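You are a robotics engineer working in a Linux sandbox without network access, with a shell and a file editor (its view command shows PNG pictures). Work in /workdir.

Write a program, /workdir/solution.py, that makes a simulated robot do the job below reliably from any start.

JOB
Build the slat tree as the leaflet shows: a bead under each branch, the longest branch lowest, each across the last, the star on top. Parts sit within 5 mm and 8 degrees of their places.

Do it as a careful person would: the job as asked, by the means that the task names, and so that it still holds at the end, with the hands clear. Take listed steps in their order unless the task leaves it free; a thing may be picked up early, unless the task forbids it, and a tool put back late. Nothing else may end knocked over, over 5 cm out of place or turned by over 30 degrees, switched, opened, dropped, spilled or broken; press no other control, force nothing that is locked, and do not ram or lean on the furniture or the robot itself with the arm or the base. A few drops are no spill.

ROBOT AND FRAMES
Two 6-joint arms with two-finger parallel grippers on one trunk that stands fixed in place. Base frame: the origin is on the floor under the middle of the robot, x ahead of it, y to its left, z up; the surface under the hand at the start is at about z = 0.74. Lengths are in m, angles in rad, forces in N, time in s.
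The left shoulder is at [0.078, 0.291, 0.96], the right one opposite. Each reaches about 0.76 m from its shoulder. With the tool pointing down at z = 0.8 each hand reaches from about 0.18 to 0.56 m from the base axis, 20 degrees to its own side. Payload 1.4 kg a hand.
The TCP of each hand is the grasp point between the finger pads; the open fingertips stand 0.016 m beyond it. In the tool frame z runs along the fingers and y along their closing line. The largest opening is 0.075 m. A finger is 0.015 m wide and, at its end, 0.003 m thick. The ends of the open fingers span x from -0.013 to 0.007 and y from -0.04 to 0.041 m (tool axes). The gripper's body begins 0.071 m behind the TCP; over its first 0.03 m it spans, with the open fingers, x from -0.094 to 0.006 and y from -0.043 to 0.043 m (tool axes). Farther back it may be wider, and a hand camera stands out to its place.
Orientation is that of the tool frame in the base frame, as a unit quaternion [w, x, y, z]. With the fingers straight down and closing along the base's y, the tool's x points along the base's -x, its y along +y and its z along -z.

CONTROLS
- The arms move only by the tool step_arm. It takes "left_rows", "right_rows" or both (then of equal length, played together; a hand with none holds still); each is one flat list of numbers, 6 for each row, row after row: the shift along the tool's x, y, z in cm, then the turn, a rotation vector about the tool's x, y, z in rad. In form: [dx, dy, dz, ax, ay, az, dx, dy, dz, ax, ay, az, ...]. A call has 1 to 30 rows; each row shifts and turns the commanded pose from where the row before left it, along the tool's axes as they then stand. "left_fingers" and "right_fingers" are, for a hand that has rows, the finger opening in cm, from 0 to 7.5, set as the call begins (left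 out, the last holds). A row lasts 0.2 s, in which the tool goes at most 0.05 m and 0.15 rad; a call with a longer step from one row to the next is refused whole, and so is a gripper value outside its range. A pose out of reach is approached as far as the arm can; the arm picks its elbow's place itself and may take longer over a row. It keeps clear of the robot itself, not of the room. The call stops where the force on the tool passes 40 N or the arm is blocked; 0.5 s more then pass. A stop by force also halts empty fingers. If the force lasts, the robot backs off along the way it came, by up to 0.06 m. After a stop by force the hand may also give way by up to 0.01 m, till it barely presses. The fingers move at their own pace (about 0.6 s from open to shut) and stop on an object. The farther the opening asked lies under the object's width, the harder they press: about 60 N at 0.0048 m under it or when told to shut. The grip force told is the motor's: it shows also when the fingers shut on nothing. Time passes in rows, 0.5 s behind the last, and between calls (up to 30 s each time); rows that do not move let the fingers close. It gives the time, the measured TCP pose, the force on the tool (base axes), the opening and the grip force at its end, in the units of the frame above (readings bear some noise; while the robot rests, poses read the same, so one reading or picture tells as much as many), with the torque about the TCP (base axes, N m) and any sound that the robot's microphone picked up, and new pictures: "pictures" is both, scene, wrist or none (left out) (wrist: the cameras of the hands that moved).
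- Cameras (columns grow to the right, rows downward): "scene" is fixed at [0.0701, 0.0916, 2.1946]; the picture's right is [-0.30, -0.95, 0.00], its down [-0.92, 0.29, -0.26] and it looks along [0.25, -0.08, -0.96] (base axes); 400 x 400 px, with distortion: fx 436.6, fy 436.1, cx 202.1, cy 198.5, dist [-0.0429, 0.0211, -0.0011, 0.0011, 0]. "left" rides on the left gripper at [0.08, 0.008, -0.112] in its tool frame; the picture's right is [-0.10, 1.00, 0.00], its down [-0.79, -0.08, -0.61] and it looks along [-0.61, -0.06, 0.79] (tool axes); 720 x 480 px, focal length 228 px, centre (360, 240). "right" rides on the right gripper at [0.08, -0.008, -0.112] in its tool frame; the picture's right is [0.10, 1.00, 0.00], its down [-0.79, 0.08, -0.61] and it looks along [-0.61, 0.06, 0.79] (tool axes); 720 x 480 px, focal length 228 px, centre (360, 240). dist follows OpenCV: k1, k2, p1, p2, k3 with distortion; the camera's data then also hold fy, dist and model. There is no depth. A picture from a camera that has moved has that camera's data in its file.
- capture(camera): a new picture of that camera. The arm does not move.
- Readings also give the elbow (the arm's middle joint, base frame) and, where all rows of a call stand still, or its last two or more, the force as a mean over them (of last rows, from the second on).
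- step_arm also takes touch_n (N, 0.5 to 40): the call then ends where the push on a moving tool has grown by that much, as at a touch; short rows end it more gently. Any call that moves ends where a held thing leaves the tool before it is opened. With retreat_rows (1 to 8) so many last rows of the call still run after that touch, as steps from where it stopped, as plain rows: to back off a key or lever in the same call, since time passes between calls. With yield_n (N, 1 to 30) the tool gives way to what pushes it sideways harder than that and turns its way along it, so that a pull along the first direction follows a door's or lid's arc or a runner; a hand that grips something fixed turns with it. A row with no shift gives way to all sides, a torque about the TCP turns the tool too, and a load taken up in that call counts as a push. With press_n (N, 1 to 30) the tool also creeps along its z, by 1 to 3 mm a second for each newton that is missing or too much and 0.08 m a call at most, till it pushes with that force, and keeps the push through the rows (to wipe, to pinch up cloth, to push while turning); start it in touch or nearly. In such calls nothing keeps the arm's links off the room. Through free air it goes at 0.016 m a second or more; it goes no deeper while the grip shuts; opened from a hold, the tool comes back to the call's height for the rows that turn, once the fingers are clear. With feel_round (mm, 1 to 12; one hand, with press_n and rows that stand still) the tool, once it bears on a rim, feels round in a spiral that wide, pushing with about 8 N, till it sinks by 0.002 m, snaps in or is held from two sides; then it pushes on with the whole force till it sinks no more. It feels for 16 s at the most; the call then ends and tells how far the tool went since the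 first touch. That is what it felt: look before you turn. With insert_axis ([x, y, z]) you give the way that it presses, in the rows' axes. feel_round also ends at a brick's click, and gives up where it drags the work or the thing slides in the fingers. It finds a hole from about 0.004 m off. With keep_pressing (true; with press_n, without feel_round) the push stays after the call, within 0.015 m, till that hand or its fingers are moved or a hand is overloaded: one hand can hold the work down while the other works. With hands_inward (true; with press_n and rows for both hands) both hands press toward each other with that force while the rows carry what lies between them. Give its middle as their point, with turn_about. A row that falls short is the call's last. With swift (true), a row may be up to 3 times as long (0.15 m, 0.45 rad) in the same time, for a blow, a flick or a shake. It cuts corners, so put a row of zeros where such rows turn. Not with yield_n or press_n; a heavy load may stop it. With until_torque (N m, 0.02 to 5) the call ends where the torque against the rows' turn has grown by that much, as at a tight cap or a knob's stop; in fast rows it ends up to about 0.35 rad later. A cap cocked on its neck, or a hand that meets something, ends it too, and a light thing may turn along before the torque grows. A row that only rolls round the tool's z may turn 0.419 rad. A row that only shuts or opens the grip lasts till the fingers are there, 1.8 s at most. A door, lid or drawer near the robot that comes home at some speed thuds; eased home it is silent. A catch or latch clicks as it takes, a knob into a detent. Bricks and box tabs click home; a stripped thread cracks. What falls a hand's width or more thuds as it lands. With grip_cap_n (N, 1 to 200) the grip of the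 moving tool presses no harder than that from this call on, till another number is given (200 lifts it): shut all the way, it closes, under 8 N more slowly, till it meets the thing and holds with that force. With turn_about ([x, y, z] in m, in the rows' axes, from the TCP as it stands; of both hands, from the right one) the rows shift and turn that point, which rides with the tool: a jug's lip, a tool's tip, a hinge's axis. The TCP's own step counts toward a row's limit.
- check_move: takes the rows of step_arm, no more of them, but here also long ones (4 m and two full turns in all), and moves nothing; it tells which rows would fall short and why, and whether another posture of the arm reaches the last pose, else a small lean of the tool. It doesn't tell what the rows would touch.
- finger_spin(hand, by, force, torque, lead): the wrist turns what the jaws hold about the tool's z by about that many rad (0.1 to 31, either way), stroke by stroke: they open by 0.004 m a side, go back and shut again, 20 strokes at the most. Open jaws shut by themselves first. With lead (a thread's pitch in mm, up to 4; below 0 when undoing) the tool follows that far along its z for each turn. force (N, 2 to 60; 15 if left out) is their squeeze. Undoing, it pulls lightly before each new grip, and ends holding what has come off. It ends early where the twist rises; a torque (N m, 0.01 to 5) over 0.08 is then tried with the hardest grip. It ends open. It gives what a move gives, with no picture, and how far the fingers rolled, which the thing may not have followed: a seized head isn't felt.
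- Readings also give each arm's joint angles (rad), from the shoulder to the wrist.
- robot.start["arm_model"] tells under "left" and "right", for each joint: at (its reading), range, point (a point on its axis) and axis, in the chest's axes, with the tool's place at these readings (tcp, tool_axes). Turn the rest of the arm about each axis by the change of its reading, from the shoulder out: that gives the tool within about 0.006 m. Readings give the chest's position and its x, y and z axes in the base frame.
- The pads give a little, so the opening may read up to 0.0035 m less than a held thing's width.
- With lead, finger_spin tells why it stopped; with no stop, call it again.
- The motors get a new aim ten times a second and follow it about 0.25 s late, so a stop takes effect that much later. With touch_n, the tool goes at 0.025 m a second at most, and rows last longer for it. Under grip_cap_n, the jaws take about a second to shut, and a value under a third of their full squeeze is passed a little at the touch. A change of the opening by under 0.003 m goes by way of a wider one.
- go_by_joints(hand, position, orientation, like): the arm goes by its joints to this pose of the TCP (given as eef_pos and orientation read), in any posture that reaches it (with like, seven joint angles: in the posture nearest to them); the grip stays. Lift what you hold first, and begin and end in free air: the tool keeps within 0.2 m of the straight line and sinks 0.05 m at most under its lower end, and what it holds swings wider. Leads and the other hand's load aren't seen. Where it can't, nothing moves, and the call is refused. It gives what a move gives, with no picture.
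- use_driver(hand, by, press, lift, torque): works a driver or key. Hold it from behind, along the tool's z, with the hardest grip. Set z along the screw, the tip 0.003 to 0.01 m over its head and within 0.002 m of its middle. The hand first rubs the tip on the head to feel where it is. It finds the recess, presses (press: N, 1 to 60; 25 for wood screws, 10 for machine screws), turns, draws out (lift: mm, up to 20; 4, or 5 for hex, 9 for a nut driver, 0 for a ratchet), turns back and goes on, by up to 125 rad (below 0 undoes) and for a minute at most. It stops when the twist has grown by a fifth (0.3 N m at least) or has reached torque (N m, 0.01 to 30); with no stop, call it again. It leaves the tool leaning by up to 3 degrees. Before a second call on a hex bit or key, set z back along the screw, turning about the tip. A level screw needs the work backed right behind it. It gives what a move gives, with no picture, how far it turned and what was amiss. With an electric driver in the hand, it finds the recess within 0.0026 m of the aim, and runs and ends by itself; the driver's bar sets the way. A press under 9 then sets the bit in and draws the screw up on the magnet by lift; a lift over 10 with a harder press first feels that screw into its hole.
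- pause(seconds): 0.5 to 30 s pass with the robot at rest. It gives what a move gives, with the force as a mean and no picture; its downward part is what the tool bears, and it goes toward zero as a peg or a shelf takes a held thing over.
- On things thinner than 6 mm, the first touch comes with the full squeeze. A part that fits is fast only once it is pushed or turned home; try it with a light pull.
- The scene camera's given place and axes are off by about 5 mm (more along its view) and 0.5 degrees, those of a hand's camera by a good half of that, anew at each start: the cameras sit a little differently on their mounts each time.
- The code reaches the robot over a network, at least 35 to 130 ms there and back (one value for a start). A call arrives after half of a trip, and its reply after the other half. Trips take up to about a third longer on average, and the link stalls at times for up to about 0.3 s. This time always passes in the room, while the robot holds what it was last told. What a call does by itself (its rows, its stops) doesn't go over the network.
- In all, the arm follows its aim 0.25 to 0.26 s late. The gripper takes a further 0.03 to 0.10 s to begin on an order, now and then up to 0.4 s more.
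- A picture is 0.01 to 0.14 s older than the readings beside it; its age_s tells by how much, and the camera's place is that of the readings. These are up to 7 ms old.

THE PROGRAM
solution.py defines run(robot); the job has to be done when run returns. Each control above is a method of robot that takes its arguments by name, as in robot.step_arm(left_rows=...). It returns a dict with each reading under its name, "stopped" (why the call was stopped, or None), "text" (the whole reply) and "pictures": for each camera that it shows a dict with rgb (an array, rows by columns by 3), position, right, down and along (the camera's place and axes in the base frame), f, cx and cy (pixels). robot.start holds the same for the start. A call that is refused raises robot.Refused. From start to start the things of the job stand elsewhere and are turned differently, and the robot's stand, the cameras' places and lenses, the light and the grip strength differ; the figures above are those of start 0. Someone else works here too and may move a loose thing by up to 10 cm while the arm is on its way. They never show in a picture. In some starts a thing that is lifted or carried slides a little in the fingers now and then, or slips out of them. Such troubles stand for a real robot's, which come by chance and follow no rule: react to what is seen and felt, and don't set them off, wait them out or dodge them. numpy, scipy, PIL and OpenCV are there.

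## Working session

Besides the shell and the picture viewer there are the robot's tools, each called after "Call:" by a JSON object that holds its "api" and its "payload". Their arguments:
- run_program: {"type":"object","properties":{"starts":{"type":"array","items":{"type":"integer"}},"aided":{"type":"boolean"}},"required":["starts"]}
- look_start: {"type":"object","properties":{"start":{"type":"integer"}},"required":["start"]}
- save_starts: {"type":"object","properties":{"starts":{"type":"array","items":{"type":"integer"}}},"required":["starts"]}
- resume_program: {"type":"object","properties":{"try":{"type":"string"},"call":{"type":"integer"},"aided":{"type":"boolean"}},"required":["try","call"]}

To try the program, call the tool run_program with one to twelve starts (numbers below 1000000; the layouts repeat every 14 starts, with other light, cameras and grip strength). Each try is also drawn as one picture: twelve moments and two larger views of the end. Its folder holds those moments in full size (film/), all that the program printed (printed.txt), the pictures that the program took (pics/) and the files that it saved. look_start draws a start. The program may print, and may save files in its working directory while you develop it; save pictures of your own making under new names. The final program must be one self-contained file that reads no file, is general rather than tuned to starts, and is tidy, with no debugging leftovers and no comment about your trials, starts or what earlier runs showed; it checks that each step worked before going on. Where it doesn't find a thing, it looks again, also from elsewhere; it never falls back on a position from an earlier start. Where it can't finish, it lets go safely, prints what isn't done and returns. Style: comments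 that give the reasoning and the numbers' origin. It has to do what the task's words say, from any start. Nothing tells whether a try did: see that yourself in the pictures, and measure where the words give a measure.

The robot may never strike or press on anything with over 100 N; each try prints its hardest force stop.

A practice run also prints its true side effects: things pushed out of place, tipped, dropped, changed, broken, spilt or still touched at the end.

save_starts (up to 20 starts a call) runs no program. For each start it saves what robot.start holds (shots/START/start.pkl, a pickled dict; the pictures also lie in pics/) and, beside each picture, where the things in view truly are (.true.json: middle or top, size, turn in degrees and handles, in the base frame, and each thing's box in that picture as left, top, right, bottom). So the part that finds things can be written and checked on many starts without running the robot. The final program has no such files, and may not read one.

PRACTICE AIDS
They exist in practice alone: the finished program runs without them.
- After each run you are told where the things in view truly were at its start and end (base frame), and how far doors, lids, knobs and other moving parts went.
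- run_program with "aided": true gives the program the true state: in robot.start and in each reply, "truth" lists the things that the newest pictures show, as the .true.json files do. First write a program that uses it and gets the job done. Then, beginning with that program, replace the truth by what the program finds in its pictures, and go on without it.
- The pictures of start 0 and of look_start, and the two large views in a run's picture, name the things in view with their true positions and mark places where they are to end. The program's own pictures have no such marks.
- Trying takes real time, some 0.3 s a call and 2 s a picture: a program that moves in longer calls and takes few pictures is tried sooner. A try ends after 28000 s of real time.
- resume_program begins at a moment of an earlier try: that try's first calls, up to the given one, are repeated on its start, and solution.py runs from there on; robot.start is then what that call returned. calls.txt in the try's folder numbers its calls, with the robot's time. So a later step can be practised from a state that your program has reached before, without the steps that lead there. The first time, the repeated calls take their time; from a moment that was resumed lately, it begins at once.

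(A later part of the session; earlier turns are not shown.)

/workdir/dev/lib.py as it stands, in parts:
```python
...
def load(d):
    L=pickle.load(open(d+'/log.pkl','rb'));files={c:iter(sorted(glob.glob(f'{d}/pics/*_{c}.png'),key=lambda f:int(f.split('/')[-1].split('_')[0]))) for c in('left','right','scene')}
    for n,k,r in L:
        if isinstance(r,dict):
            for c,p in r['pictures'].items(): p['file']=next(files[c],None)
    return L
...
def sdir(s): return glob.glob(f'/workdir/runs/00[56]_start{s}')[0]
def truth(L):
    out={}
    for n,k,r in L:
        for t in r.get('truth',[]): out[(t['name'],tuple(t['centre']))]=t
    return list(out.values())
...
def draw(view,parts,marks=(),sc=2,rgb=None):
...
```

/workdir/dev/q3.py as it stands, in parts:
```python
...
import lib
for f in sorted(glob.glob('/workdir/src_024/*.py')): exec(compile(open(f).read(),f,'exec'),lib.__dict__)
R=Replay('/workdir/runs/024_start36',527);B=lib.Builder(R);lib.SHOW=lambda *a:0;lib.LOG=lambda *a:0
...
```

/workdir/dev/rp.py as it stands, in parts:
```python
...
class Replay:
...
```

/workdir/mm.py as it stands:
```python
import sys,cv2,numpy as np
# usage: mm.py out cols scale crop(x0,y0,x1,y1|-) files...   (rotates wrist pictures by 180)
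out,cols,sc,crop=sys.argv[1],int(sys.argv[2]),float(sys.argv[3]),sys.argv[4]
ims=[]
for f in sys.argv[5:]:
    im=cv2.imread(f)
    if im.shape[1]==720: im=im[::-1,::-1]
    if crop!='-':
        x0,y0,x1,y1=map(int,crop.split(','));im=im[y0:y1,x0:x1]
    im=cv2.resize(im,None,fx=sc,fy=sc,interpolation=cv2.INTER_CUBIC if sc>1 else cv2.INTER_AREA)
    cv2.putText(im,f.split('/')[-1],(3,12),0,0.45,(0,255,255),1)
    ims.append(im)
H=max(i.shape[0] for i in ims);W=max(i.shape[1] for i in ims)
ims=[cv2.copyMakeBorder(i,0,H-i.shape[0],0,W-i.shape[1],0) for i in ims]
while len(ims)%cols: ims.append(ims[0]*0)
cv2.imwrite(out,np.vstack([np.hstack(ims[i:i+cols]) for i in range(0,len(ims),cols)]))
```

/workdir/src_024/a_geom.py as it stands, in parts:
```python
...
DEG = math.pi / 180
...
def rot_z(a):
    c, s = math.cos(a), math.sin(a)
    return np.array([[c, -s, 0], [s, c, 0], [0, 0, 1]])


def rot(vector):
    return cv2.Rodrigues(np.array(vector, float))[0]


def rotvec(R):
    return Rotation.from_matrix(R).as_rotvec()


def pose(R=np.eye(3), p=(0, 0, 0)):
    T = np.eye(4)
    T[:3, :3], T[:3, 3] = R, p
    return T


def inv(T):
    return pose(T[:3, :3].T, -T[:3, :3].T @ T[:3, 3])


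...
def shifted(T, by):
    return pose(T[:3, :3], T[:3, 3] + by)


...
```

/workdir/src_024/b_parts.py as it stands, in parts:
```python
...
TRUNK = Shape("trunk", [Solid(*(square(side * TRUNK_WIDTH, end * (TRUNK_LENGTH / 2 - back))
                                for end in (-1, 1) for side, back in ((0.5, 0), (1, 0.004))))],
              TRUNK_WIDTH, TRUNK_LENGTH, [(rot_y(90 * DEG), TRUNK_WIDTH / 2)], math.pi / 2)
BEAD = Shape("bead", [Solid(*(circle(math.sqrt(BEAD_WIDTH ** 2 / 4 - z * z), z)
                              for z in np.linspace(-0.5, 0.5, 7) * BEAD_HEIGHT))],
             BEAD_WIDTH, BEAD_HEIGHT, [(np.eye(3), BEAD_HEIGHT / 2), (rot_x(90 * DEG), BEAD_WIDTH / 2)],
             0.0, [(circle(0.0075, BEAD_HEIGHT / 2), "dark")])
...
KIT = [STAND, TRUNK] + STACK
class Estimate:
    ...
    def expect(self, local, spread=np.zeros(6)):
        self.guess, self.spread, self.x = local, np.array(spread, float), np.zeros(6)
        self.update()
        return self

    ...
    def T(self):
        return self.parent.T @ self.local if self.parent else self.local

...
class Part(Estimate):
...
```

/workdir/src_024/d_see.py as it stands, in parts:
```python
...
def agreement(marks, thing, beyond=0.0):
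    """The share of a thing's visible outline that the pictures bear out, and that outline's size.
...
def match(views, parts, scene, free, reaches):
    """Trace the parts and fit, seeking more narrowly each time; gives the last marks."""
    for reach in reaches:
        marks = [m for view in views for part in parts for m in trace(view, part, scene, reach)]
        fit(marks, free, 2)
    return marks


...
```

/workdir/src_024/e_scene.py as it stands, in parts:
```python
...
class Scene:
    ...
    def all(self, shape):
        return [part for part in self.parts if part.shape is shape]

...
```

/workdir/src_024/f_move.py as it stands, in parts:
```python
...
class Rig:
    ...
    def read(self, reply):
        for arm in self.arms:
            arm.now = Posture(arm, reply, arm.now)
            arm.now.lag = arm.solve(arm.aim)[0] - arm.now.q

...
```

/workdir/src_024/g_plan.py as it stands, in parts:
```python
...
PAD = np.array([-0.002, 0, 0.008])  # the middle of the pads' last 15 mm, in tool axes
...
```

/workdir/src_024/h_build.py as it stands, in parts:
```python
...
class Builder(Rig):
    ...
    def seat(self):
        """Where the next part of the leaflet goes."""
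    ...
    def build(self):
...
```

```bash
cd /workdir/dev; cat lib.py; cat par.sh; cat > h1.py <<'E'
from rp import *
import lib,pickle,copy
for f in sorted(glob.glob('/workdir/src_024/*.py')): exec(compile(open(f).read(),f,'exec'),lib.__dict__)
for s in map(int,sys.argv[1:]):
    R=Replay(f'/workdir/runs/024_start{s}',540 if s==29 else 9999);B=lib.Builder(R);lib.SHOW=lambda *a:0;lib.LOG=lambda *a:0
    out=[];cur={}
    _t,_sh,_m,_look=B.take,B.see_held,B.measure,B.look
    def look(*a):
        v=_look(*a);cur['v']=v;return v
    def take(plan):
        _t(plan);cur['nom']=plan.part.local.copy();cur['recs']=[]
    def sh(arm):
        p=arm.held;b=p.local.copy();r=_sh(arm);v=copy.copy(cur['v'][0]);v.arm=copy.copy(v.arm);v.arm.held=None;v.maps=v.maps.astype(np.float16)
        rec=dict(s=s,i=R.i,v=v,shape=lib.KIT.index(p.shape),nom=cur['nom'],before=b,old=p.local.copy(),seen=r,ref=[],others=[(lib.KIT.index(q.shape),q.T) for q in B.scene.parts if q is not p]);out.append(rec);cur['recs'].append(rec);return r
    def m(plan,seat,above):
        r=_m(plan,seat,above)
        if above>seat.slide:cur['recs'][-1]['ref'].append(plan.part.local.copy())
        return r
    B.take,B.see_held,B.measure,B.look=take,sh,m,look
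    try:B.build()
    except Stop:pass
    pickle.dump(out,open(f'/tmp/held{s}.pkl','wb'));print(s,len(out),R.i,flush=True)
E
(python3 h1.py 28 29 30 31 32 33 > o1.txt 2>&1 & python3 h1.py 34 35 36 37 38 39 > o2.txt 2>&1; wait); grep -v Trying o1.txt o2.txt
```

```text
import os;os.environ['OMP_NUM_THREADS']='1'
import glob,pickle,json,sys,time
LOG=print
for f in sorted(glob.glob('/workdir/src/*.py')): exec(compile(open(f).read(),f,'exec'))
cv2.setNumThreads(1)
np.set_printoptions(precision=3,suppress=True,linewidth=190)
def load(d):
    L=pickle.load(open(d+'/log.pkl','rb'));files={c:iter(sorted(glob.glob(f'{d}/pics/*_{c}.png'),key=lambda f:int(f.split('/')[-1].split('_')[0]))) for c in('left','right','scene')}
    for n,k,r in L:
        if isinstance(r,dict):
            for c,p in r['pictures'].items(): p['file']=next(files[c],None)
    return L
def pic(p): return dict(p,rgb=cv2.imread(p['file'])[...,::-1].copy())
def sdir(s): return glob.glob(f'/workdir/runs/00[56]_start{s}')[0]
def truth(L):
    out={}
    for n,k,r in L:
        for t in r.get('truth',[]): out[(t['name'],tuple(t['centre']))]=t
    return list(out.values())
def survey_views(s):
    L=load(sdir(s));st=L[0][2];arms=[Arm(n,st) for n in('left','right')]
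    yield arms,truth(L)
    for n,k,r in L:
        for a in arms:
            for row in np.reshape(k.get(a.name+'_rows',[]),(-1,6)): a.aim=a.aim@pose(rot(row[3:]),row[:3]/100)
            a.now=Posture(a,r,a.now)
            if k:a.now.lag=a.solve(a.aim)[0]-a.now.q
        for a,o in zip(arms,arms[::-1]): yield View(a,pic(r['pictures'][a.name]),o)
def draw(view,parts,marks=(),sc=2,rgb=None):
    m=view.maps;g=m[...,0];im=np.dstack([g*np.exp(-m[...,2]),g,g*np.exp(m[...,1])]).clip(0,255).astype(np.uint8)
    im=cv2.resize(im,None,fx=sc,fy=sc,interpolation=cv2.INTER_CUBIC)
    for p in parts:
        for so,T in (p.pieces() if hasattr(p,'pieces') else [p]):
            P=apply(T,so.corners)
            if view.ahead(P)[:,2].min()>.01: cv2.polylines(im,[np.int32(((hull_of(view.project(P))+.5)*sc-.5)*8)],True,(255,0,255),1,cv2.LINE_AA,3)
    for k in marks:
        if k.view is view:
            for u in k.pixels: cv2.circle(im,tuple(np.int32((u+.5)*sc)),1,(255,255,0),-1)
    return im[::-1,::-1].copy()
def calibrated(s):
    G=survey_views(s);arms,tr=next(G);c=pickle.load(open(f'/workdir/dev/cal{s}.pkl','rb'))
    for a,x in zip(arms,c['x']):a.x=x;a.update()
    V=list(G)
    for v,x in zip(V,c['vx']):v.x=x;v.update()
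    S=Scene();S.parts=[Part(KIT[k],T) for k,T in c['parts']];S.trays=c['trays'];S.boards=c['boards']
    return arms,V,S,tr
cd /workdir/dev; (python3 $1 0 1 2 3 4 5 6 > o1.txt 2>&1 & python3 $1 7 8 9 10 11 12 13 > o2.txt 2>&1; wait); cat o1.txt o2.txt | grep -v '^ *[~^]*$' | cut -c1-420
o1.txt:28 23 543
o1.txt:92 mm branch: the right hand can't reach a pose
o1.txt:29 29 541
o1.txt:30 24 602
o1.txt:31 23 571
o1.txt:32 22 548
o1.txt:33 22 534
o2.txt:34 22 496
o2.txt:35 20 479
o2.txt:DIFFERS at 1198
o2.txt:36 26 1198
o2.txt:37 24 552
o2.txt:38 22 464
o2.txt:39 28 585
```

```bash
cd /workdir/dev; cat > h2.py <<'E'
from lib import *
import lib
D=[r for s in range(28,40) for r in pickle.load(open(f'/tmp/held{s}.pkl','rb'))]
def diff(a,b):return np.r_[(a-b)[:3,3]*1e3,rotvec(a[:3,:3]@b[:3,:3].T)/DEG]
def squared(L,shape):
    if shape is BEAD:
        return shifted(L,[0,-L[1,3],0])
    k=abs(L[1,:3]).argmax();a=L[:3,k]*np.sign(L[1,k])
    L=pose(rot(np.cross(a,[0,1,0])),PAD)@pose(p=-PAD)@L
    return shifted(L,[0,-L[1,3],0])
if __name__=='__main__':
  for kind in('trunk','bead','branch','star'):
    R=[r for r in D if KIT[r['shape']].kind==kind and r['ref']]
    for n,f in(('nom',lambda r:r['nom']),('sq',lambda r:squared(r['nom'],KIT[r['shape']])),('old',lambda r:r['old']),('ref0',lambda r:r['ref'][0])):
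        d=np.array([diff(f(r),r['ref'][-1]) for r in R]);print(kind,n,len(d),'mean',d.mean(0).round(1),'sd',d.std(0).round(1),'max',abs(d).max(0).round(1))
E
python3 h2.py
```

```text
trunk nom 15 mean [-4.5  0.1 -1.   0.  -0.2 -0. ] sd [9.1 0.8 2.2 0.1 0.3 0.2] max [25.6  1.3  6.1  0.2  0.9  0.6]
trunk sq 15 mean [-4.5 -0.  -1.   0.  -0.2  0.1] sd [9.1 0.1 2.2 0.2 0.3 0.1] max [25.6  0.1  6.1  0.3  0.9  0.3]
trunk old 15 mean [-1.6 -0.  -0.3  0.  -0.2  0. ] sd [3.2 0.1 1.2 0.  0.8 0.1] max [9.8 0.2 3.5 0.1 2.2 0.5]
trunk ref0 15 mean [-0.5  0.  -0.   0.  -0.  -0. ] sd [1.4 0.  0.5 0.  0.1 0. ] max [4.1 0.1 1.  0.  0.3 0.1]
bead nom 82 mean [ 0.3  0.1  0.4  0.  -0.4 -0. ] sd [1.1 1.  1.8 0.6 1.5 0.6] max [ 3.8  3.6  6.   1.9 10.   2.1]
bead sq 82 mean [ 0.3  0.1  0.4  0.  -0.4 -0. ] sd [1.1 0.2 1.8 0.6 1.5 0.6] max [ 3.8  0.7  6.   1.9 10.   2.1]
bead old 82 mean [-0.2  0.   0.4  0.1  0.  -0.1] sd [1.3 0.4 1.9 0.5 0.6 0.6] max [4.5 1.6 5.5 1.4 1.9 2.4]
bead ref0 82 mean [ 0. -0. -0.  0. -0. -0.] sd [0.3 0.2 0.4 0.3 0.4 0.3] max [0.8 0.9 1.3 0.9 1.3 1. ]
branch nom 84 mean [ 0.4 -0.   0.3 -0.1 -0.4  0.3] sd [1.1 1.3 1.5 1.  1.7 0.8] max [ 6.5  3.6  4.8  7.9 11.7  4. ]
branch sq 84 mean [ 0.4 -0.1  0.3 -0.1 -0.4  0.3] sd [1.1 0.3 1.5 0.9 1.7 0.8] max [ 6.5  1.4  4.8  7.7 11.7  3.7]
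branch old 84 mean [-0.2 -0.   0.3  0.1  0.   0. ] sd [0.6 0.6 1.  0.8 0.4 0.8] max [2.3 3.3 4.3 3.5 1.4 2.7]
branch ref0 84 mean [ 0.1 -0.  -0.1  0.1  0.  -0. ] sd [0.2 0.2 0.4 0.4 0.2 0.5] max [0.7 0.4 1.3 1.5 1.  1.9]
star nom 10 mean [ 0.1 -0.6  1.   0.3  0.5  0.5] sd [0.6 1.1 0.8 0.4 0.5 0.9] max [1.3 2.5 2.5 1.2 1.5 2.3]
star sq 10 mean [ 0.1 -0.1  1.   0.3  0.5  0.5] sd [0.6 0.2 0.8 0.4 0.5 0.8] max [1.3 0.4 2.5 1.3 1.5 2. ]
star old 10 mean [-0.3 -0.1  0.3  0.1 -2.   0.3] sd [0.6 0.3 1.1 0.3 2.  0.7] max [1.3 0.6 1.9 0.7 7.  1.5]
star ref0 10 mean [-0.  -0.1 -0.   0.1 -0.2  0.2] sd [0.1 0.1 0.1 0.3 0.5 0.5] max [0.2 0.3 0.3 0.7 0.8 1.2]
```

```bash
cd /workdir/dev; cat > h3.py <<'E'
from h2 import *
def pinched(part,local,shift,turn):
    across=abs(local[1,:3])>0.9
    s=np.r_[np.where(across|(part.shape is BEAD),turn,0.01),np.where(across,0.0005,shift)]
    s[2]*=part.shape.period>0
    return part.expect(local,s)
def sq2(L,shape):
    if shape is BEAD: L=L@pose(rot_z(math.atan2(L[1,1],L[1,0])))
    k=abs(L[1,:3]).argmax();a=L[:3,k]*np.sign(L[1,k])
    L=pose(rot(np.cross(a,[0,1,0])),PAD)@pose(p=-PAD)@L
    return shifted(L,[0,-L[1,3],0])
def new(r,reach=(4,3,2,2),turn=.03,shift=.002):
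    v=r['v'];v.maps=v.maps.astype(np.float32);sh=KIT[r['shape']];p=Part(sh,r['nom'],v)
    pinched(p,sq2(r['nom'],sh),shift,turn)
    m=match([v],[p],[],[p],reach)
    return p,m
if __name__=='__main__':
  for r in D:
    p,m=new(r);r['new']=p.local;r['sc']=agreement(m,p)
  for kind in('trunk','bead','branch','star'):
    R=[r for r in D if KIT[r['shape']].kind==kind]
    print(kind,np.percentile([r['sc'][0] for r in R],[0,5,10,25,50]))
    d=np.array([diff(r['new'],r['ref'][-1]) for r in R if r['ref']]);print(kind,len(d),'mean',d.mean(0).round(1),'sd',d.std(0).round(1),'max',abs(d).max(0).round(1))
    for r in R:
        sq=sq2(r['nom'],KIT[r['shape']]);d=diff(r['new'],sq);sq=squared(r['nom'],KIT[r['shape']]);e=diff(r['ref'][-1],sq) if r['ref'] else np.zeros(6);o=diff(r['old'],sq)
        if r['sc'][0]<.65 or abs(np.r_[d,e,o]).max()>4:print(r['s'],r['i'],KIT[r['shape']].name,'%.2f/%d'%r['sc'],'new',d.round(1),'old',o.round(1),'ref',e.round(1))
E
python3 h3.py
```

```text
trunk [0.867 0.886 0.892 0.923 0.971]
trunk 15 mean [-3.5 -0.  -0.8  0.1 -0.1  0. ] sd [7.5 0.1 2.  0.2 0.3 0.1] max [21.7  0.2  5.6  0.3  0.6  0.3]
31 37 trunk 0.92/133 new [ 4.3  0.   0.4  0.   0.9 -0.1] old [ 6.2  0.1  1.4 -0.1  1.3 -0.2] ref [15.4  0.1  2.7 -0.   0.7 -0.3]
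31 49 trunk 0.89/133 new [ 4.7  0.1  0.5  0.1  0.5 -0.2] old [15.8  0.   2.6 -0.   0.6 -0.3] ref [25.6 -0.   6.  -0.1  0.3 -0.2]
31 69 trunk 0.89/131 new [ 3.9  0.1  0.5  0.   0.5 -0.2] old [22.3 -0.   3.7 -0.   0.8 -0.2] ref [25.6  0.   6.1 -0.1  0.4 -0.2]
bead [0.538 0.724 0.765 0.827 0.883]
bead 82 mean [-0.2  0.   0.4  2.8 -0.2  3.2] sd [ 1.   0.2  1.6 59.3  1.2 51.6] max [  2.8   0.9   4.4 140.2   4.9 112.3]
28 69 bead 0.73/49 new [-1.4 -0.1  3.  -0.   0.2  0. ] old [-2.5 -0.2  4.8  0.1  1.2 -0.1] ref [0. 0. 0. 0. 0. 0.]
29 147 bead 0.62/34 new [-1.  -0.   0.3  0.6 -1.5 -0.6] old [-2.7 -0.3  3.   1.3 -5.9 -1.5] ref [0. 0. 0. 0. 0. 0.]
30 83 bead 0.75/34 new [-0.3 -0.2  0.8  0.1  1.2 -0.2] old [ 2.7 -1.4 -1.5 -2.8  5.7  4.4] ref [-0.2 -0.1  1.3 -1.4  3.8  2.1]
30 521 bead 0.84/36 new [ 0.8  0.4 -0.7  0.1  1.1 -0.1] old [ 1.8  0.1 -2.5  1.2  1.5 -1.3] ref [ 3.5  0.1 -4.9  0.7  1.7 -0.7]
31 346 bead 0.54/55 new [ 0.2  0.   0.1  1.  -4.6 -1.1] old [  1.2  -0.2  -6.6  -1.5 -10.2   1.7] ref [ -0.6  -0.3  -4.2  -0.7 -10.    0.9]
33 286 bead 0.81/60 new [ 0.6  0.2 -2.8  0.5 -1.3 -0.5] old [ 1.6  0.5 -4.3  0.6 -1.1 -0.7] ref [ 0.3 -0.  -2.6  0.3 -0.1 -0.4]
34 85 bead 0.78/36 new [ 0.9  0.3  2.3  0.4  1.2 -0.7] old [ 4.2  1.8 -2.1  1.9 -1.6 -3.1] ref [-0.3  0.2  3.3  0.6 -0.6 -1. ]
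37 73 bead 0.68/55 new [-0.5  0.1 -3.  -0.6  0.9  0.4] old [ 0.3  0.1 -4.2 -0.7  1.4  0.5] ref [0. 0. 0. 0. 0. 0.]
37 448 bead 0.85/63 new [ 0.5  0.2  2.  -0.6  3.1 -0.3] old [-0.   0.2  3.1 -0.3  5.  -0.2] ref [0. 0. 0. 0. 0. 0.]
39 101 bead 0.85/31 new [-1.  -0.3  1.6  0.1 -0.4 -0.1] old [-1.9 -0.3  3.   0.2 -0.5 -0.3] ref [-3.8  0.2  6.   0.3 -0.4 -0.5]
branch [0.386 0.758 0.819 0.853 0.894]
branch 84 mean [-0.2 -0.   0.1 -0.1 -0.2  0.2] sd [0.8 0.3 1.2 0.9 1.4 0.7] max [5.6 1.3 6.3 7.6 9.1 3.6]
29 433 114 mm branch 0.41/182 new [-1.3  0.3  6.7  0.  -2.1  0.2] old [-1.5  0.1 10.4 -0.6 -5.9 -0. ] ref [0. 0. 0. 0. 0. 0.]
29 436 114 mm branch 0.39/181 new [-1.4  0.4  6.4  0.  -2.3  0.2] old [-1.6  0.  12.9 -1.  -9.7 -0.3] ref [0. 0. 0. 0. 0. 0.]
29 530 92 mm branch 0.51/41 new [ 0.4 -0.1 -0.6 -0.1 -2.   0.1] old [ 6.2 -0.8  0.7  1.2 14.7 -0.2] ref [0. 0. 0. 0. 0. 0.]
29 534 92 mm branch 0.88/35 new [-1.4  0.  -1.6  0.2  0.8 -0.3] old [ 2.6 -2.   0.1  8.4  9.5 -1.3] ref [0. 0. 0. 0. 0. 0.]
29 535 92 mm branch 0.87/35 new [-1.4 -0.  -1.6  0.1  0.9 -0.3] old [ 2.3 -2.6  0.5  9.9  9.4 -1.1] ref [ 0.1 -1.4  4.8  7.7  9.9 -1.1]
29 540 92 mm branch 0.94/35 new [-1.3 -0.  -1.5 -0.   0.7  0. ] old [-0.8 -1.1  6.3  7.3 10.2 -1.9] ref [0. 0. 0. 0. 0. 0.]
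33 391 92 mm branch 0.55/42 new [ 0.9 -0.   0.1 -0.1  3.2  0. ] old [ 5.3  1.1  2.6 -1.9 10.3 -0.8] ref [ 6.5  0.7  2.7 -0.8 11.7 -0.6]
38 415 48 mm branch 0.57/56 new [-0.5 -0.   1.1 -0.1  0.3 -0.2] old [-1.  -0.1  1.7 -3.1  1.8 -1.8] ref [0. 0. 0. 0. 0. 0.]
38 417 48 mm branch 0.55/55 new [-0.4  0.1  1.1 -0.3  1.7  0. ] old [-1.4 -0.1  2.  -6.5  6.9 -2.6] ref [0. 0. 0. 0. 0. 0.]
star [0.699 0.72  0.727 0.741 0.769]
star 10 mean [-0.6 -0.   1.2  0.3 -0.9  0.4] sd [0.3 0.2 0.6 0.5 0.6 0.7] max [1.1 0.6 2.  1.2 1.9 1.8]
31 553 star 0.77/66 new [-1.2 -0.2 -0.5 -0.1 -3.  -0.1] old [-0.5 -0.2 -2.8 -1.2 -8.6 -0.8] ref [-0.8  0.4 -2.5 -1.3 -1.5 -1.6]
36 670 star 0.70/60 new [-0.9 -0.1 -0.4  0.  -3.2 -0. ] old [-0.6 -0.7  0.3  2.9 -6.4  5.4] ref [0. 0. 0. 0. 0. 0.]
36 672 star 0.74/60 new [-1.9  0.2  1.3 -0.3 -1.8  0.1] old [ 0.2 -0.1 -1.2  0.6 -8.4  2.1] ref [0. 0. 0. 0. 0. 0.]
```

```bash
cd /workdir/dev; cat > h4.py <<'E'
from h3 import *
for r in D:
    if KIT[r['shape']] is TRUNK:
        p,m=new(r);al=lambda L:round(float((inv(r['nom'])@L)[2,3]*1e3),1)
        print(r['s'],r['i'],'new',al(p.local),'old',al(r['old']),[al(x) for x in r['ref']], r['nom'][:3,2],r['nom'][:3,3])
E
python3 h4.py; grep -n "" ../runs/024_start31/log.txt | sed -n 5,50p | cut -c1-170
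```

```text
28 37 new 0.4 old 0.6 [0.2, -0.0, 0.1, 0.3, 0.6, 0.0] [-0.966  0.002 -0.259] [-0.004 -0.     0.014]
29 40 new 0.6 old 0.5 [0.9, 0.8] [ 0.966 -0.002  0.259] [-0.024 -0.     0.008]
30 39 new 0.3 old 0.7 [-0.3, -0.3, -0.8, -0.6] [ 0.881 -0.001  0.472] [-0.005  0.001  0.014]
31 37 new -4.2 old -6.4 [-11.9, -15.5] [-0.967 -0.    -0.255] [-0.041  0.001  0.003]
31 49 new -4.7 old -16.0 [-22.1, -24.2, -26.3] [-0.967 -0.    -0.255] [-0.041  0.001  0.003]
31 69 new -3.9 old -22.5 [-26.3, -26.2, -26.3] [-0.967 -0.    -0.255] [-0.041  0.001  0.003]
32 38 new 0.0 old -0.0 [0.2, 0.1, 0.3, 0.6] [ 0.965 -0.002  0.261] [-0.004  0.     0.013]
33 37 new 0.2 old 0.2 [] [ 0.883 -0.002 -0.469] [ 0.001 -0.     0.015]
33 41 new 0.0 old -0.1 [] [ 0.883 -0.002 -0.469] [ 0.001 -0.     0.015]
33 54 new -0.3 old -0.5 [0.5, 0.3, -0.1] [-0.767  0.003 -0.642] [-0.008 -0.001  0.014]
34 37 new 0.4 old 1.1 [0.6, 0.1, 0.3, 0.6, 0.6, 0.1] [ 0.883 -0.     0.469] [-0.004 -0.     0.014]
35 37 new 0.0 old -0.0 [-0.8, -0.2, -0.4] [-0.966  0.007 -0.259] [-0.004 -0.001  0.014]
36 39 new -0.0 old -0.0 [] [-1.     0.002  0.003] [-0.001 -0.001  0.013]
36 45 new 0.0 old 1.8 [1.1, 1.0] [-1.     0.002  0.003] [-0.001 -0.001  0.013]
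37 38 new -0.0 old -0.0 [-0.4, -0.2, -0.7, -0.7, -1.0] [-0.967  0.001 -0.254] [-0.004 -0.001  0.013]
38 37 new 0.1 old 0.0 [] [ 0.682 -0.005 -0.731] [0.003 0.    0.013]
38 41 new -0.0 old -0.1 [] [ 0.682 -0.005 -0.731] [0.003 0.    0.013]
38 52 new 0.4 old 0.8 [-0.2, 1.3, 0.4, 0.3] [0.967 0.008 0.256] [-0.004  0.     0.012]
39 39 new -0.0 old 0.0 [] [ 0.968 -0.003  0.252] [-0.003  0.001  0.014]
39 49 new -0.0 old -0.9 [0.1, -0.6, -0.4, -0.6] [ 0.968 -0.003  0.252] [-0.003  0.001  0.014]
39 65 new -0.0 old -0.9 [0.6, 0.1, -0.4] [ 0.968 -0.003  0.252] [-0.003  0.001  0.014]
5:[33 21s] before trunk 0.94/198
6:[34 21s] settle [ 1.11 -0.24  0.04] [-1.6  0.1  2.6]
7:[35 21s] width 0.0088 0.01
8:[37 21s] held trunk 0.92/139
9:[37 21s] in hand 1 [ 6.21 -0.98  1.44] [ 0.05  1.33 -0.2 ]
10:[37 21s] mount trunk 0.701
11:[43 21s] tree stand 0.51/500 | trunk 0.89/290
12:[43 21s] off 0.02 [ 0.31  0.16 -6.77] [-0.05 -0.51 -0.12] [1.2 0.8 2.6]
13:[45 22s] tree stand 0.48/522 | trunk 0.88/302
14:[45 22s] off 0.007 [ 0.08 -0.48  0.34] [ 0.5  -0.5  -0.78] [-3.2 -1.4  6. ]
15:[47 22s] tree stand 0.55/569 | trunk 0.92/284
16:[47 22s] off -0.012 [ 0.01 -0.44 10.16] [ 1.09 -0.91 -0.49] [-1.7 -0.4  4.7]
17:[48 22s] MISHAP the trunk did not go on
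18:[49 22s] held trunk 0.87/157
19:[49 22s] in hand 1 [ 5.54 -0.11  1.07] [-0.02 -0.19  0.06]
20:[53 22s] stand stand 0.00/0
21:[55 23s] stand stand 0.00/0
22:[57 23s] stand stand 0.00/0
23:[57 23s] mount trunk 0.6751
24:[61 23s] tree stand 0.54/442 | trunk 0.89/311
25:[61 23s] off 0.02 [-0.92  0.6  -6.92] [-0.08  0.19  0.34] [-0.4 -0.3  3.6]
26:[63 23s] tree stand 0.49/476 | trunk 0.90/321
27:[63 23s] off 0.007 [-1.51 -0.33 -2.59] [-0.08  0.17  0.05] [-0.7 -0.2  3.6]
28:[65 24s] tree stand 0.54/444 | trunk 0.94/325
29:[65 24s] off 0.007 [0.59 0.81 0.49] [ 0.66 -0.37  0.13] [ 1.  -0.4 -4.7]
30:[67 24s] tree stand 0.49/530 | trunk 0.92/293
31:[67 24s] off -0.012 [-0.77 -1.27  9.29] [-0.16  0.33 -0.06] [0.3 1.1 1.9]
32:[68 24s] MISHAP the trunk did not go on
33:[69 24s] held trunk 0.85/176
34:[69 24s] in hand 1 [ 4.52 -0.06  1.11] [-0.    0.26  0.01]
35:[73 24s] stand stand 0.00/0
36:[75 24s] stand stand 0.00/0
37:[77 25s] stand stand 0.00/0
38:[77 25s] mount trunk 0.674
39:[81 25s] tree stand 0.54/411 | trunk 0.93/321
40:[81 25s] off 0.02 [ 0.84  2.95 -6.42] [-0.12 -0.14  0.05] [ 0.5 -0.4  3.6]
41:[83 25s] tree stand 0.51/461 | trunk 0.93/324
42:[83 25s] off 0.007 [-1.46 -1.82 -0.87] [-0.29  0.18 -0.03] [-0.6  0.3  3.9]
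43:[85 25s] tree stand 0.52/442 | trunk 0.93/324
44:[85 25s] off 0.007 [0.87 0.67 1.44] [ 0.15 -0.13 -0.08] [-4.  -3.5  2.1]
45:[87 26s] tree stand 0.53/520 | trunk 0.93/294
46:[87 26s] off -0.012 [-0.42 -1.07  5.52] [ 0.16  0.14 -0.26] [ 0.4 -0.2  4.5]
47:[88 26s] down -0.004 [ 2.31 -0.29  7.83] [-4.5 -4.3  9.1] 0.0088
48:[89 26s] tree stand 0.46/666 | trunk 0.91/256
49:[89 26s] off -0.028 [0.72 0.23 4.49] [ 0.36 -0.88 -0.87] [-4.9 -4.1  8.7]
50:[92 26s] tree stand 0.55/586 | trunk 0.96/355
```

```bash
cd /workdir/runs/024_start31; python3 ../../mm.py /workdir/v1.png 2 0.9 - show_0037_held.jpg show_0043_tree.jpg show_0045_tree.jpg show_0047_tree.jpg show_0081_tree.jpg show_0089_tree.jpg
```

```text
(no output)
```

View /workdir/v1.png

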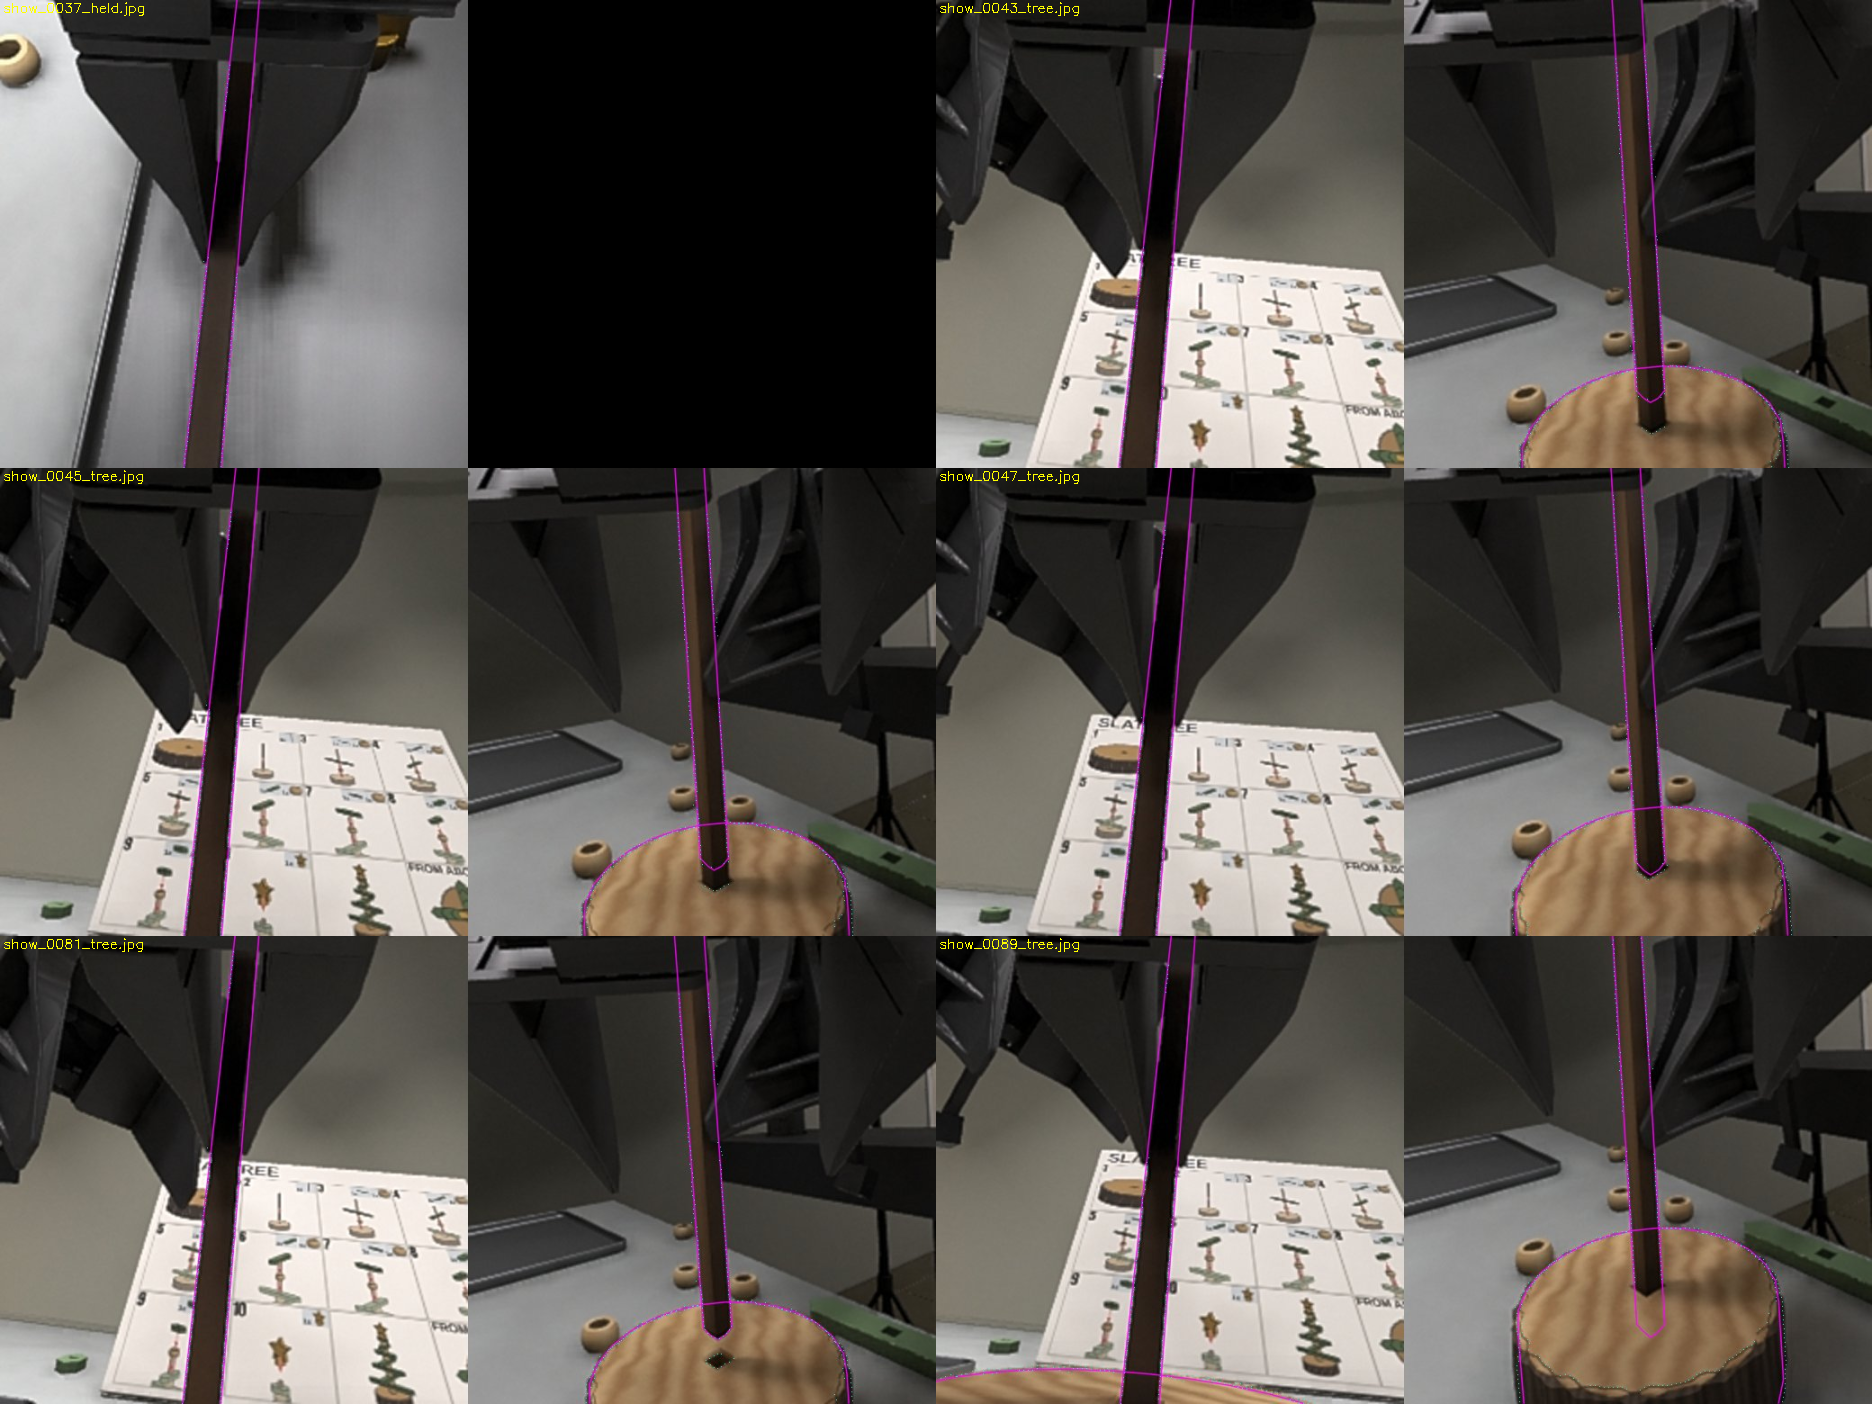

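```bash
cd /workdir/dev; cat > h5.py <<'E'
from rp import *
import lib
for f in sorted(glob.glob('/workdir/src_024/*.py')): exec(compile(open(f).read(),f,'exec'),lib.__dict__)
R=Replay('/workdir/runs/024_start31',38);B=lib.Builder(R);lib.LOG=lambda *a:0
ims=[]
def SHOW(tag,views,parts,marks):
    t=B.scene.all(lib.TRUNK)[0];print(R.i,tag,t.T[:3,3],t.T[:3,2]);ims.append(draw(views[0],[t],marks,1))
lib.SHOW=SHOW
try:B.build()
except Stop:pass
cv2.imwrite('/workdir/v1.png',np.vstack([np.hstack(ims[-4:-2]),np.hstack(ims[-2:])]))
print([t for t in truth(load(sdir(3))) if 'trunk' in t['name']])
E
python3 h5.py; cat ../runs/024_start31/printed.txt | head
```

```text
26 stand [ 0.494 -0.315  0.749] [0.997 0.071 0.   ]
28 stand [ 0.494 -0.315  0.749] [0.997 0.071 0.   ]
30 stand [ 0.494 -0.315  0.749] [0.997 0.071 0.   ]
33 before [ 0.491 -0.324  0.749] [0.997 0.083 0.   ]
37 held [ 0.488 -0.324  0.787] [ 0.995  0.09  -0.036]
[{'name': 'square tree trunk', 'centre': [0.493, -0.316, 0.749], 'size': [0.01, 0.01, 0.237], 'yaw': -86.0, 'tilt': 90, 'foot_top_z': [0.744, 0.754]}]
Trying again: the trunk did not go on
Trying again: the trunk did not go on
Trying again: the right hand missed the star
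The tree is built.
```

View /workdir/v1.png

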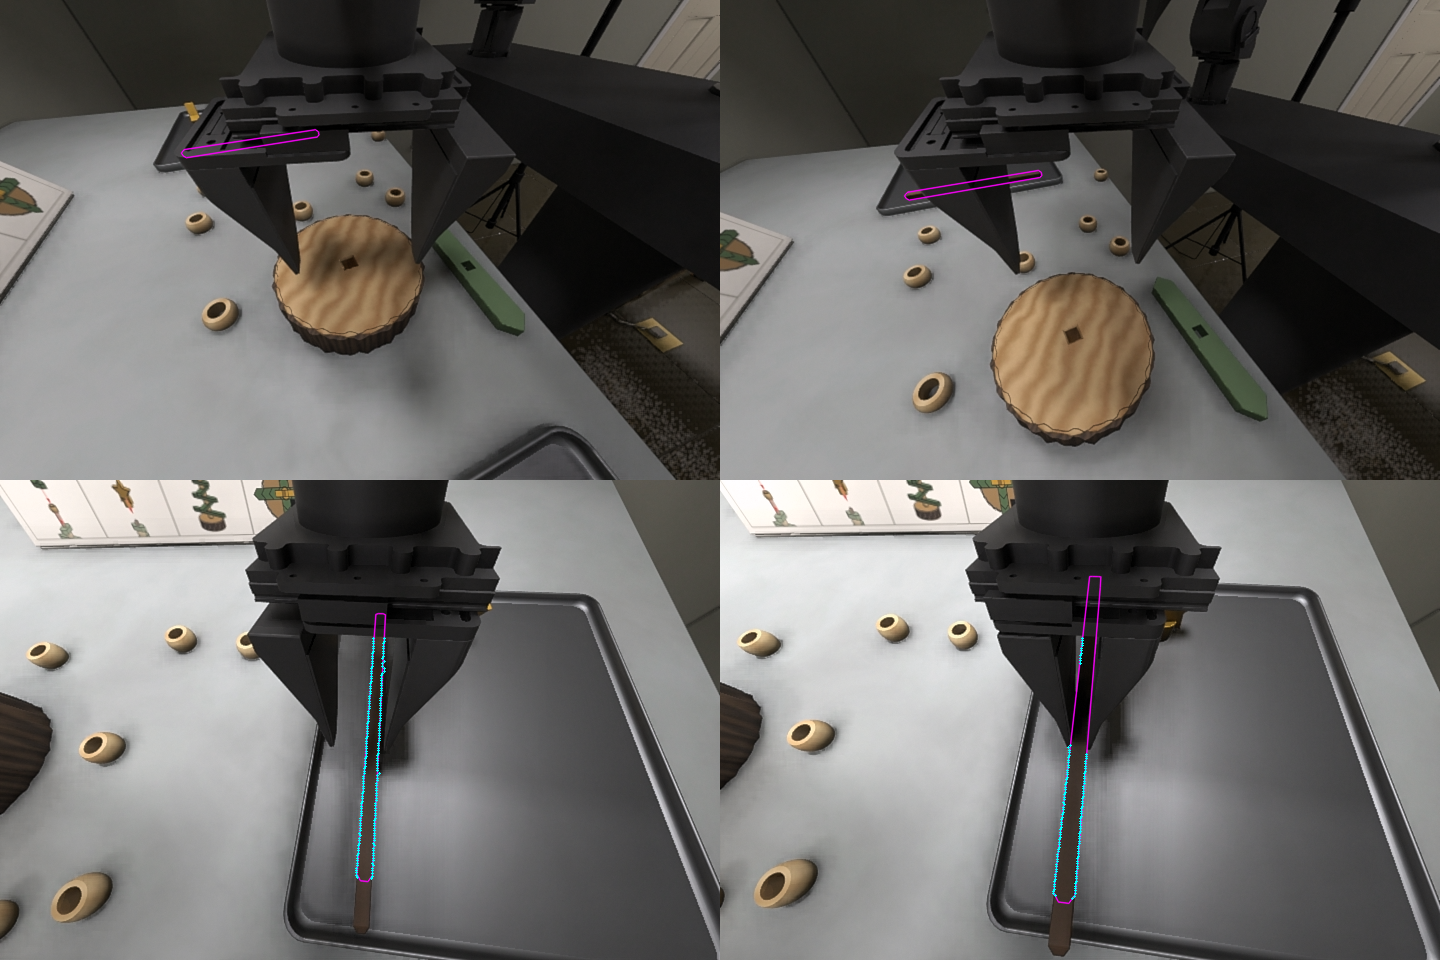

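```bash
cd /workdir/runs/024_start39; sed -n 5,48p log.txt | cut -c1-150; grep -h -A1 "trunk 0\.[0-9]*/[0-9]*$" ../024_*/log.txt | grep "off -0.0[12]" | cut -c1-110
```

```text
[35 21s] before trunk 0.97/254
[36 21s] settle [ 0.36 -0.13 -0.58] [-0.9  0.4  2.2]
[37 21s] width 0.0091 0.01
[39 21s] held trunk 0.98/181
[39 21s] in hand 1 [-0.   -0.88 -0.  ] [-0.03  0.16  0.13]
[39 21s] mount trunk 0.8708
[43 22s] tree stand 0.12/292 | trunk 0.94/327
[44 22s] tree stand 0.13/477
[48 22s] tree stand 0.63/210
[48 22s] MISHAP the stand is no longer where it was
[49 22s] held trunk 0.95/183
[49 22s] in hand 1 [ 0.01  0.04 -0.02] [-0.   -0.26  0.01]
[49 23s] mount trunk 0.7576
[53 23s] tree stand 0.71/209 | trunk 0.98/266
[53 23s] off 0.02 [-2.36 -3.12 -2.52] [-0.2   0.51  0.12] [ 1.1 -0.1  4. ]
[55 23s] tree stand 0.73/280 | trunk 0.97/271
[55 23s] off 0.007 [-2.61 -0.03 -0.35] [-0.15  0.57  0.1 ] [-0.8 -0.8  3.9]
[57 23s] tree stand 0.70/286 | trunk 0.98/271
[57 23s] off 0.007 [-2.51 -0.47 -1.34] [-0.15  0.53 -0.  ] [-2.7 -0.1  2.1]
[59 23s] tree stand 0.70/271 | trunk 0.97/271
[59 23s] off 0.007 [-0.34 -0.03 -0.8 ] [-0.06  0.5  -0.43] [-3.3 -1.4  1.8]
[61 23s] tree stand 0.68/329 | trunk 0.97/273
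[61 23s] off -0.012 [ 0.56 -0.37  7.7 ] [-0.04 -1.55 -0.66] [-2.8  0.3  9. ]
[62 23s] down -0.004 [ 8.72 -1.74 20.87] [-7.  -1.4 10.5] 0.0091
[63 23s] tree stand 0.30/331 | trunk 0.97/272
[63 24s] off -0.028 [ 8.14  2.33 18.31] [ 1.31 -4.14 -1.83] [-5.3 -1.   8.4]
[64 24s] MISHAP the trunk did not go on
[65 24s] held trunk 0.97/180
[65 24s] in hand 1 [-0.17  0.04  0.71] [-0.02 -0.06  0.09]
[65 24s] mount trunk 0.7606
[68 24s] tree stand 0.70/201 | trunk 0.98/269
[68 24s] off 0.02 [-6.62 -2.76 -2.13] [-0.23  0.26  0.01] [ 3.6  2.1 -3. ]
[70 24s] tree stand 0.69/246 | trunk 0.97/271
[70 24s] off 0.007 [ 1.34  1.72 -0.63] [0.06 0.26 0.21] [-4.1 -1.2  2.5]
[72 24s] tree stand 0.69/244 | trunk 0.98/272
[72 24s] off 0.007 [ 0.53 -0.9   0.26] [ 0.29 -0.08  0.06] [1.8 2.3 0.1]
[74 24s] tree stand 0.66/358 | trunk 0.98/270
[74 24s] off -0.012 [ 0.26 -0.79  0.84] [ 0.18  0.09 -0.15] [ 0.3 -1.4  4.5]
[75 24s] down -0.004 [ 1.23 -1.86  4.32] [-2.7 -0.3  7.4] 0.0091
[76 24s] tree stand 0.65/430 | trunk 0.97/236
[76 24s] off -0.028 [ 0.91 -1.15  0.78] [-0.05 -0.76 -0.65] [-2.4  0.1  8. ]
[79 24s] tree stand 0.64/428 | trunk 0.99/312
[79 32s] take bead right 36.0 2.149
[84 33s] before bead 0.97/65
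[53 22s] off -0.012 [ 0.71 -0.53  1.51] [ 0.07 -0.16 -0.27] [-0.9 -1.4  2.7]
[55 22s] off -0.028 [ 1.19 -0.86  0.03] [-0.28 -0.28 -0.39] [-2.8 -1.3  7.4]
[48 24s] off -0.012 [ 0.58 -1.4  -0.38] [-0.42  0.32  0.23] [0.3 0.5 4.2]
[50 25s] off -0.028 [0.8  0.93 1.08] [-0.12 -0.65 -0.01] [-2.8 -4.3  7.7]
[51 21s] off -0.012 [-0.16 -0.88 -0.59] [ 0.35 -0.38 -0.06] [-0.9 -1.5  3. ]
[53 21s] off -0.028 [-0.06 -1.16  0.58] [ 0.1  -0.45 -0.69] [-1.5 -1.2  7.9]
[47 22s] off -0.012 [ 0.01 -0.44 10.16] [ 1.09 -0.91 -0.49] [-1.7 -0.4  4.7]
[67 24s] off -0.012 [-0.77 -1.27  9.29] [-0.16  0.33 -0.06] [0.3 1.1 1.9]
[87 26s] off -0.012 [-0.42 -1.07  5.52] [ 0.16  0.14 -0.26] [ 0.4 -0.2  4.5]
[89 26s] off -0.028 [0.72 0.23 4.49] [ 0.36 -0.88 -0.87] [-4.9 -4.1  8.7]
[50 22s] off -0.012 [ 0.44 -0.31  6.86] [ 0.49 -0.47 -0.  ] [-1.1 -2.4  6.9]
[52 22s] off -0.028 [ 0.69 -1.48  0.04] [ 0.12 -0.31 -0.22] [-1.4 -0.6  5.9]
[66 22s] off -0.012 [0.55 0.81 1.81] [-0.12 -0.37  0.45] [-0.3  0.3  3.1]
[68 23s] off -0.028 [ 0.88  0.8  -0.6 ] [ 0.12 -0.1  -0.26] [-2.1 -0.7  6.5]
[53 22s] off -0.012 [ 0.22 -0.58 -0.41] [-0.16 -0.05 -0.21] [0.5 0.5 3.9]
[55 22s] off -0.028 [ 0.57 -0.95 -0.32] [-0.29 -0.01 -0.44] [-6.7 -7.1  5.5]
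[47 21s] off -0.012 [ 1.11 -0.34 -0.66] [0.09 0.33 0.24] [-2.7 -2.2  0.4]
[49 21s] off -0.028 [ 0.23  0.06 -0.21] [0.05 0.71 0.57] [-0.2 -3.7  7.2]
[60 24s] off -0.012 [0.42 0.44 0.86] [-0.43  0.24 -0.12] [-4.1 -3.5  3.4]
[62 24s] off -0.028 [ 0.38 -1.38  1.29] [-0.17 -0.01 -0.23] [-3.  -2.4  6.2]
[53 19s] off -0.012 [ 0.27 -0.27  2.88] [ 0.28 -0.22 -0.19] [ 0.3 -0.8  3.2]
[55 19s] off -0.028 [ 0.99 -0.96 -0.29] [-0.02 -0.15  0.22] [-1.9 -1.2  7.1]
[65 23s] off -0.012 [-0.03 -0.9   0.31] [0.27 0.26 0.06] [-0.4  1.1  3. ]
[67 23s] off -0.028 [ 0.23 -1.38 -0.26] [-0.03 -0.3   0.  ] [-1.9 -1.4  5.4]
[61 23s] off -0.012 [ 0.56 -0.37  7.7 ] [-0.04 -1.55 -0.66] [-2.8  0.3  9. ]
[63 24s] off -0.028 [ 8.14  2.33 18.31] [ 1.31 -4.14 -1.83] [-5.3 -1.   8.4]
[74 24s] off -0.012 [ 0.26 -0.79  0.84] [ 0.18  0.09 -0.15] [ 0.3 -1.4  4.5]
[76 24s] off -0.028 [ 0.91 -1.15  0.78] [-0.05 -0.76 -0.65] [-2.4  0.1  8. ]
```

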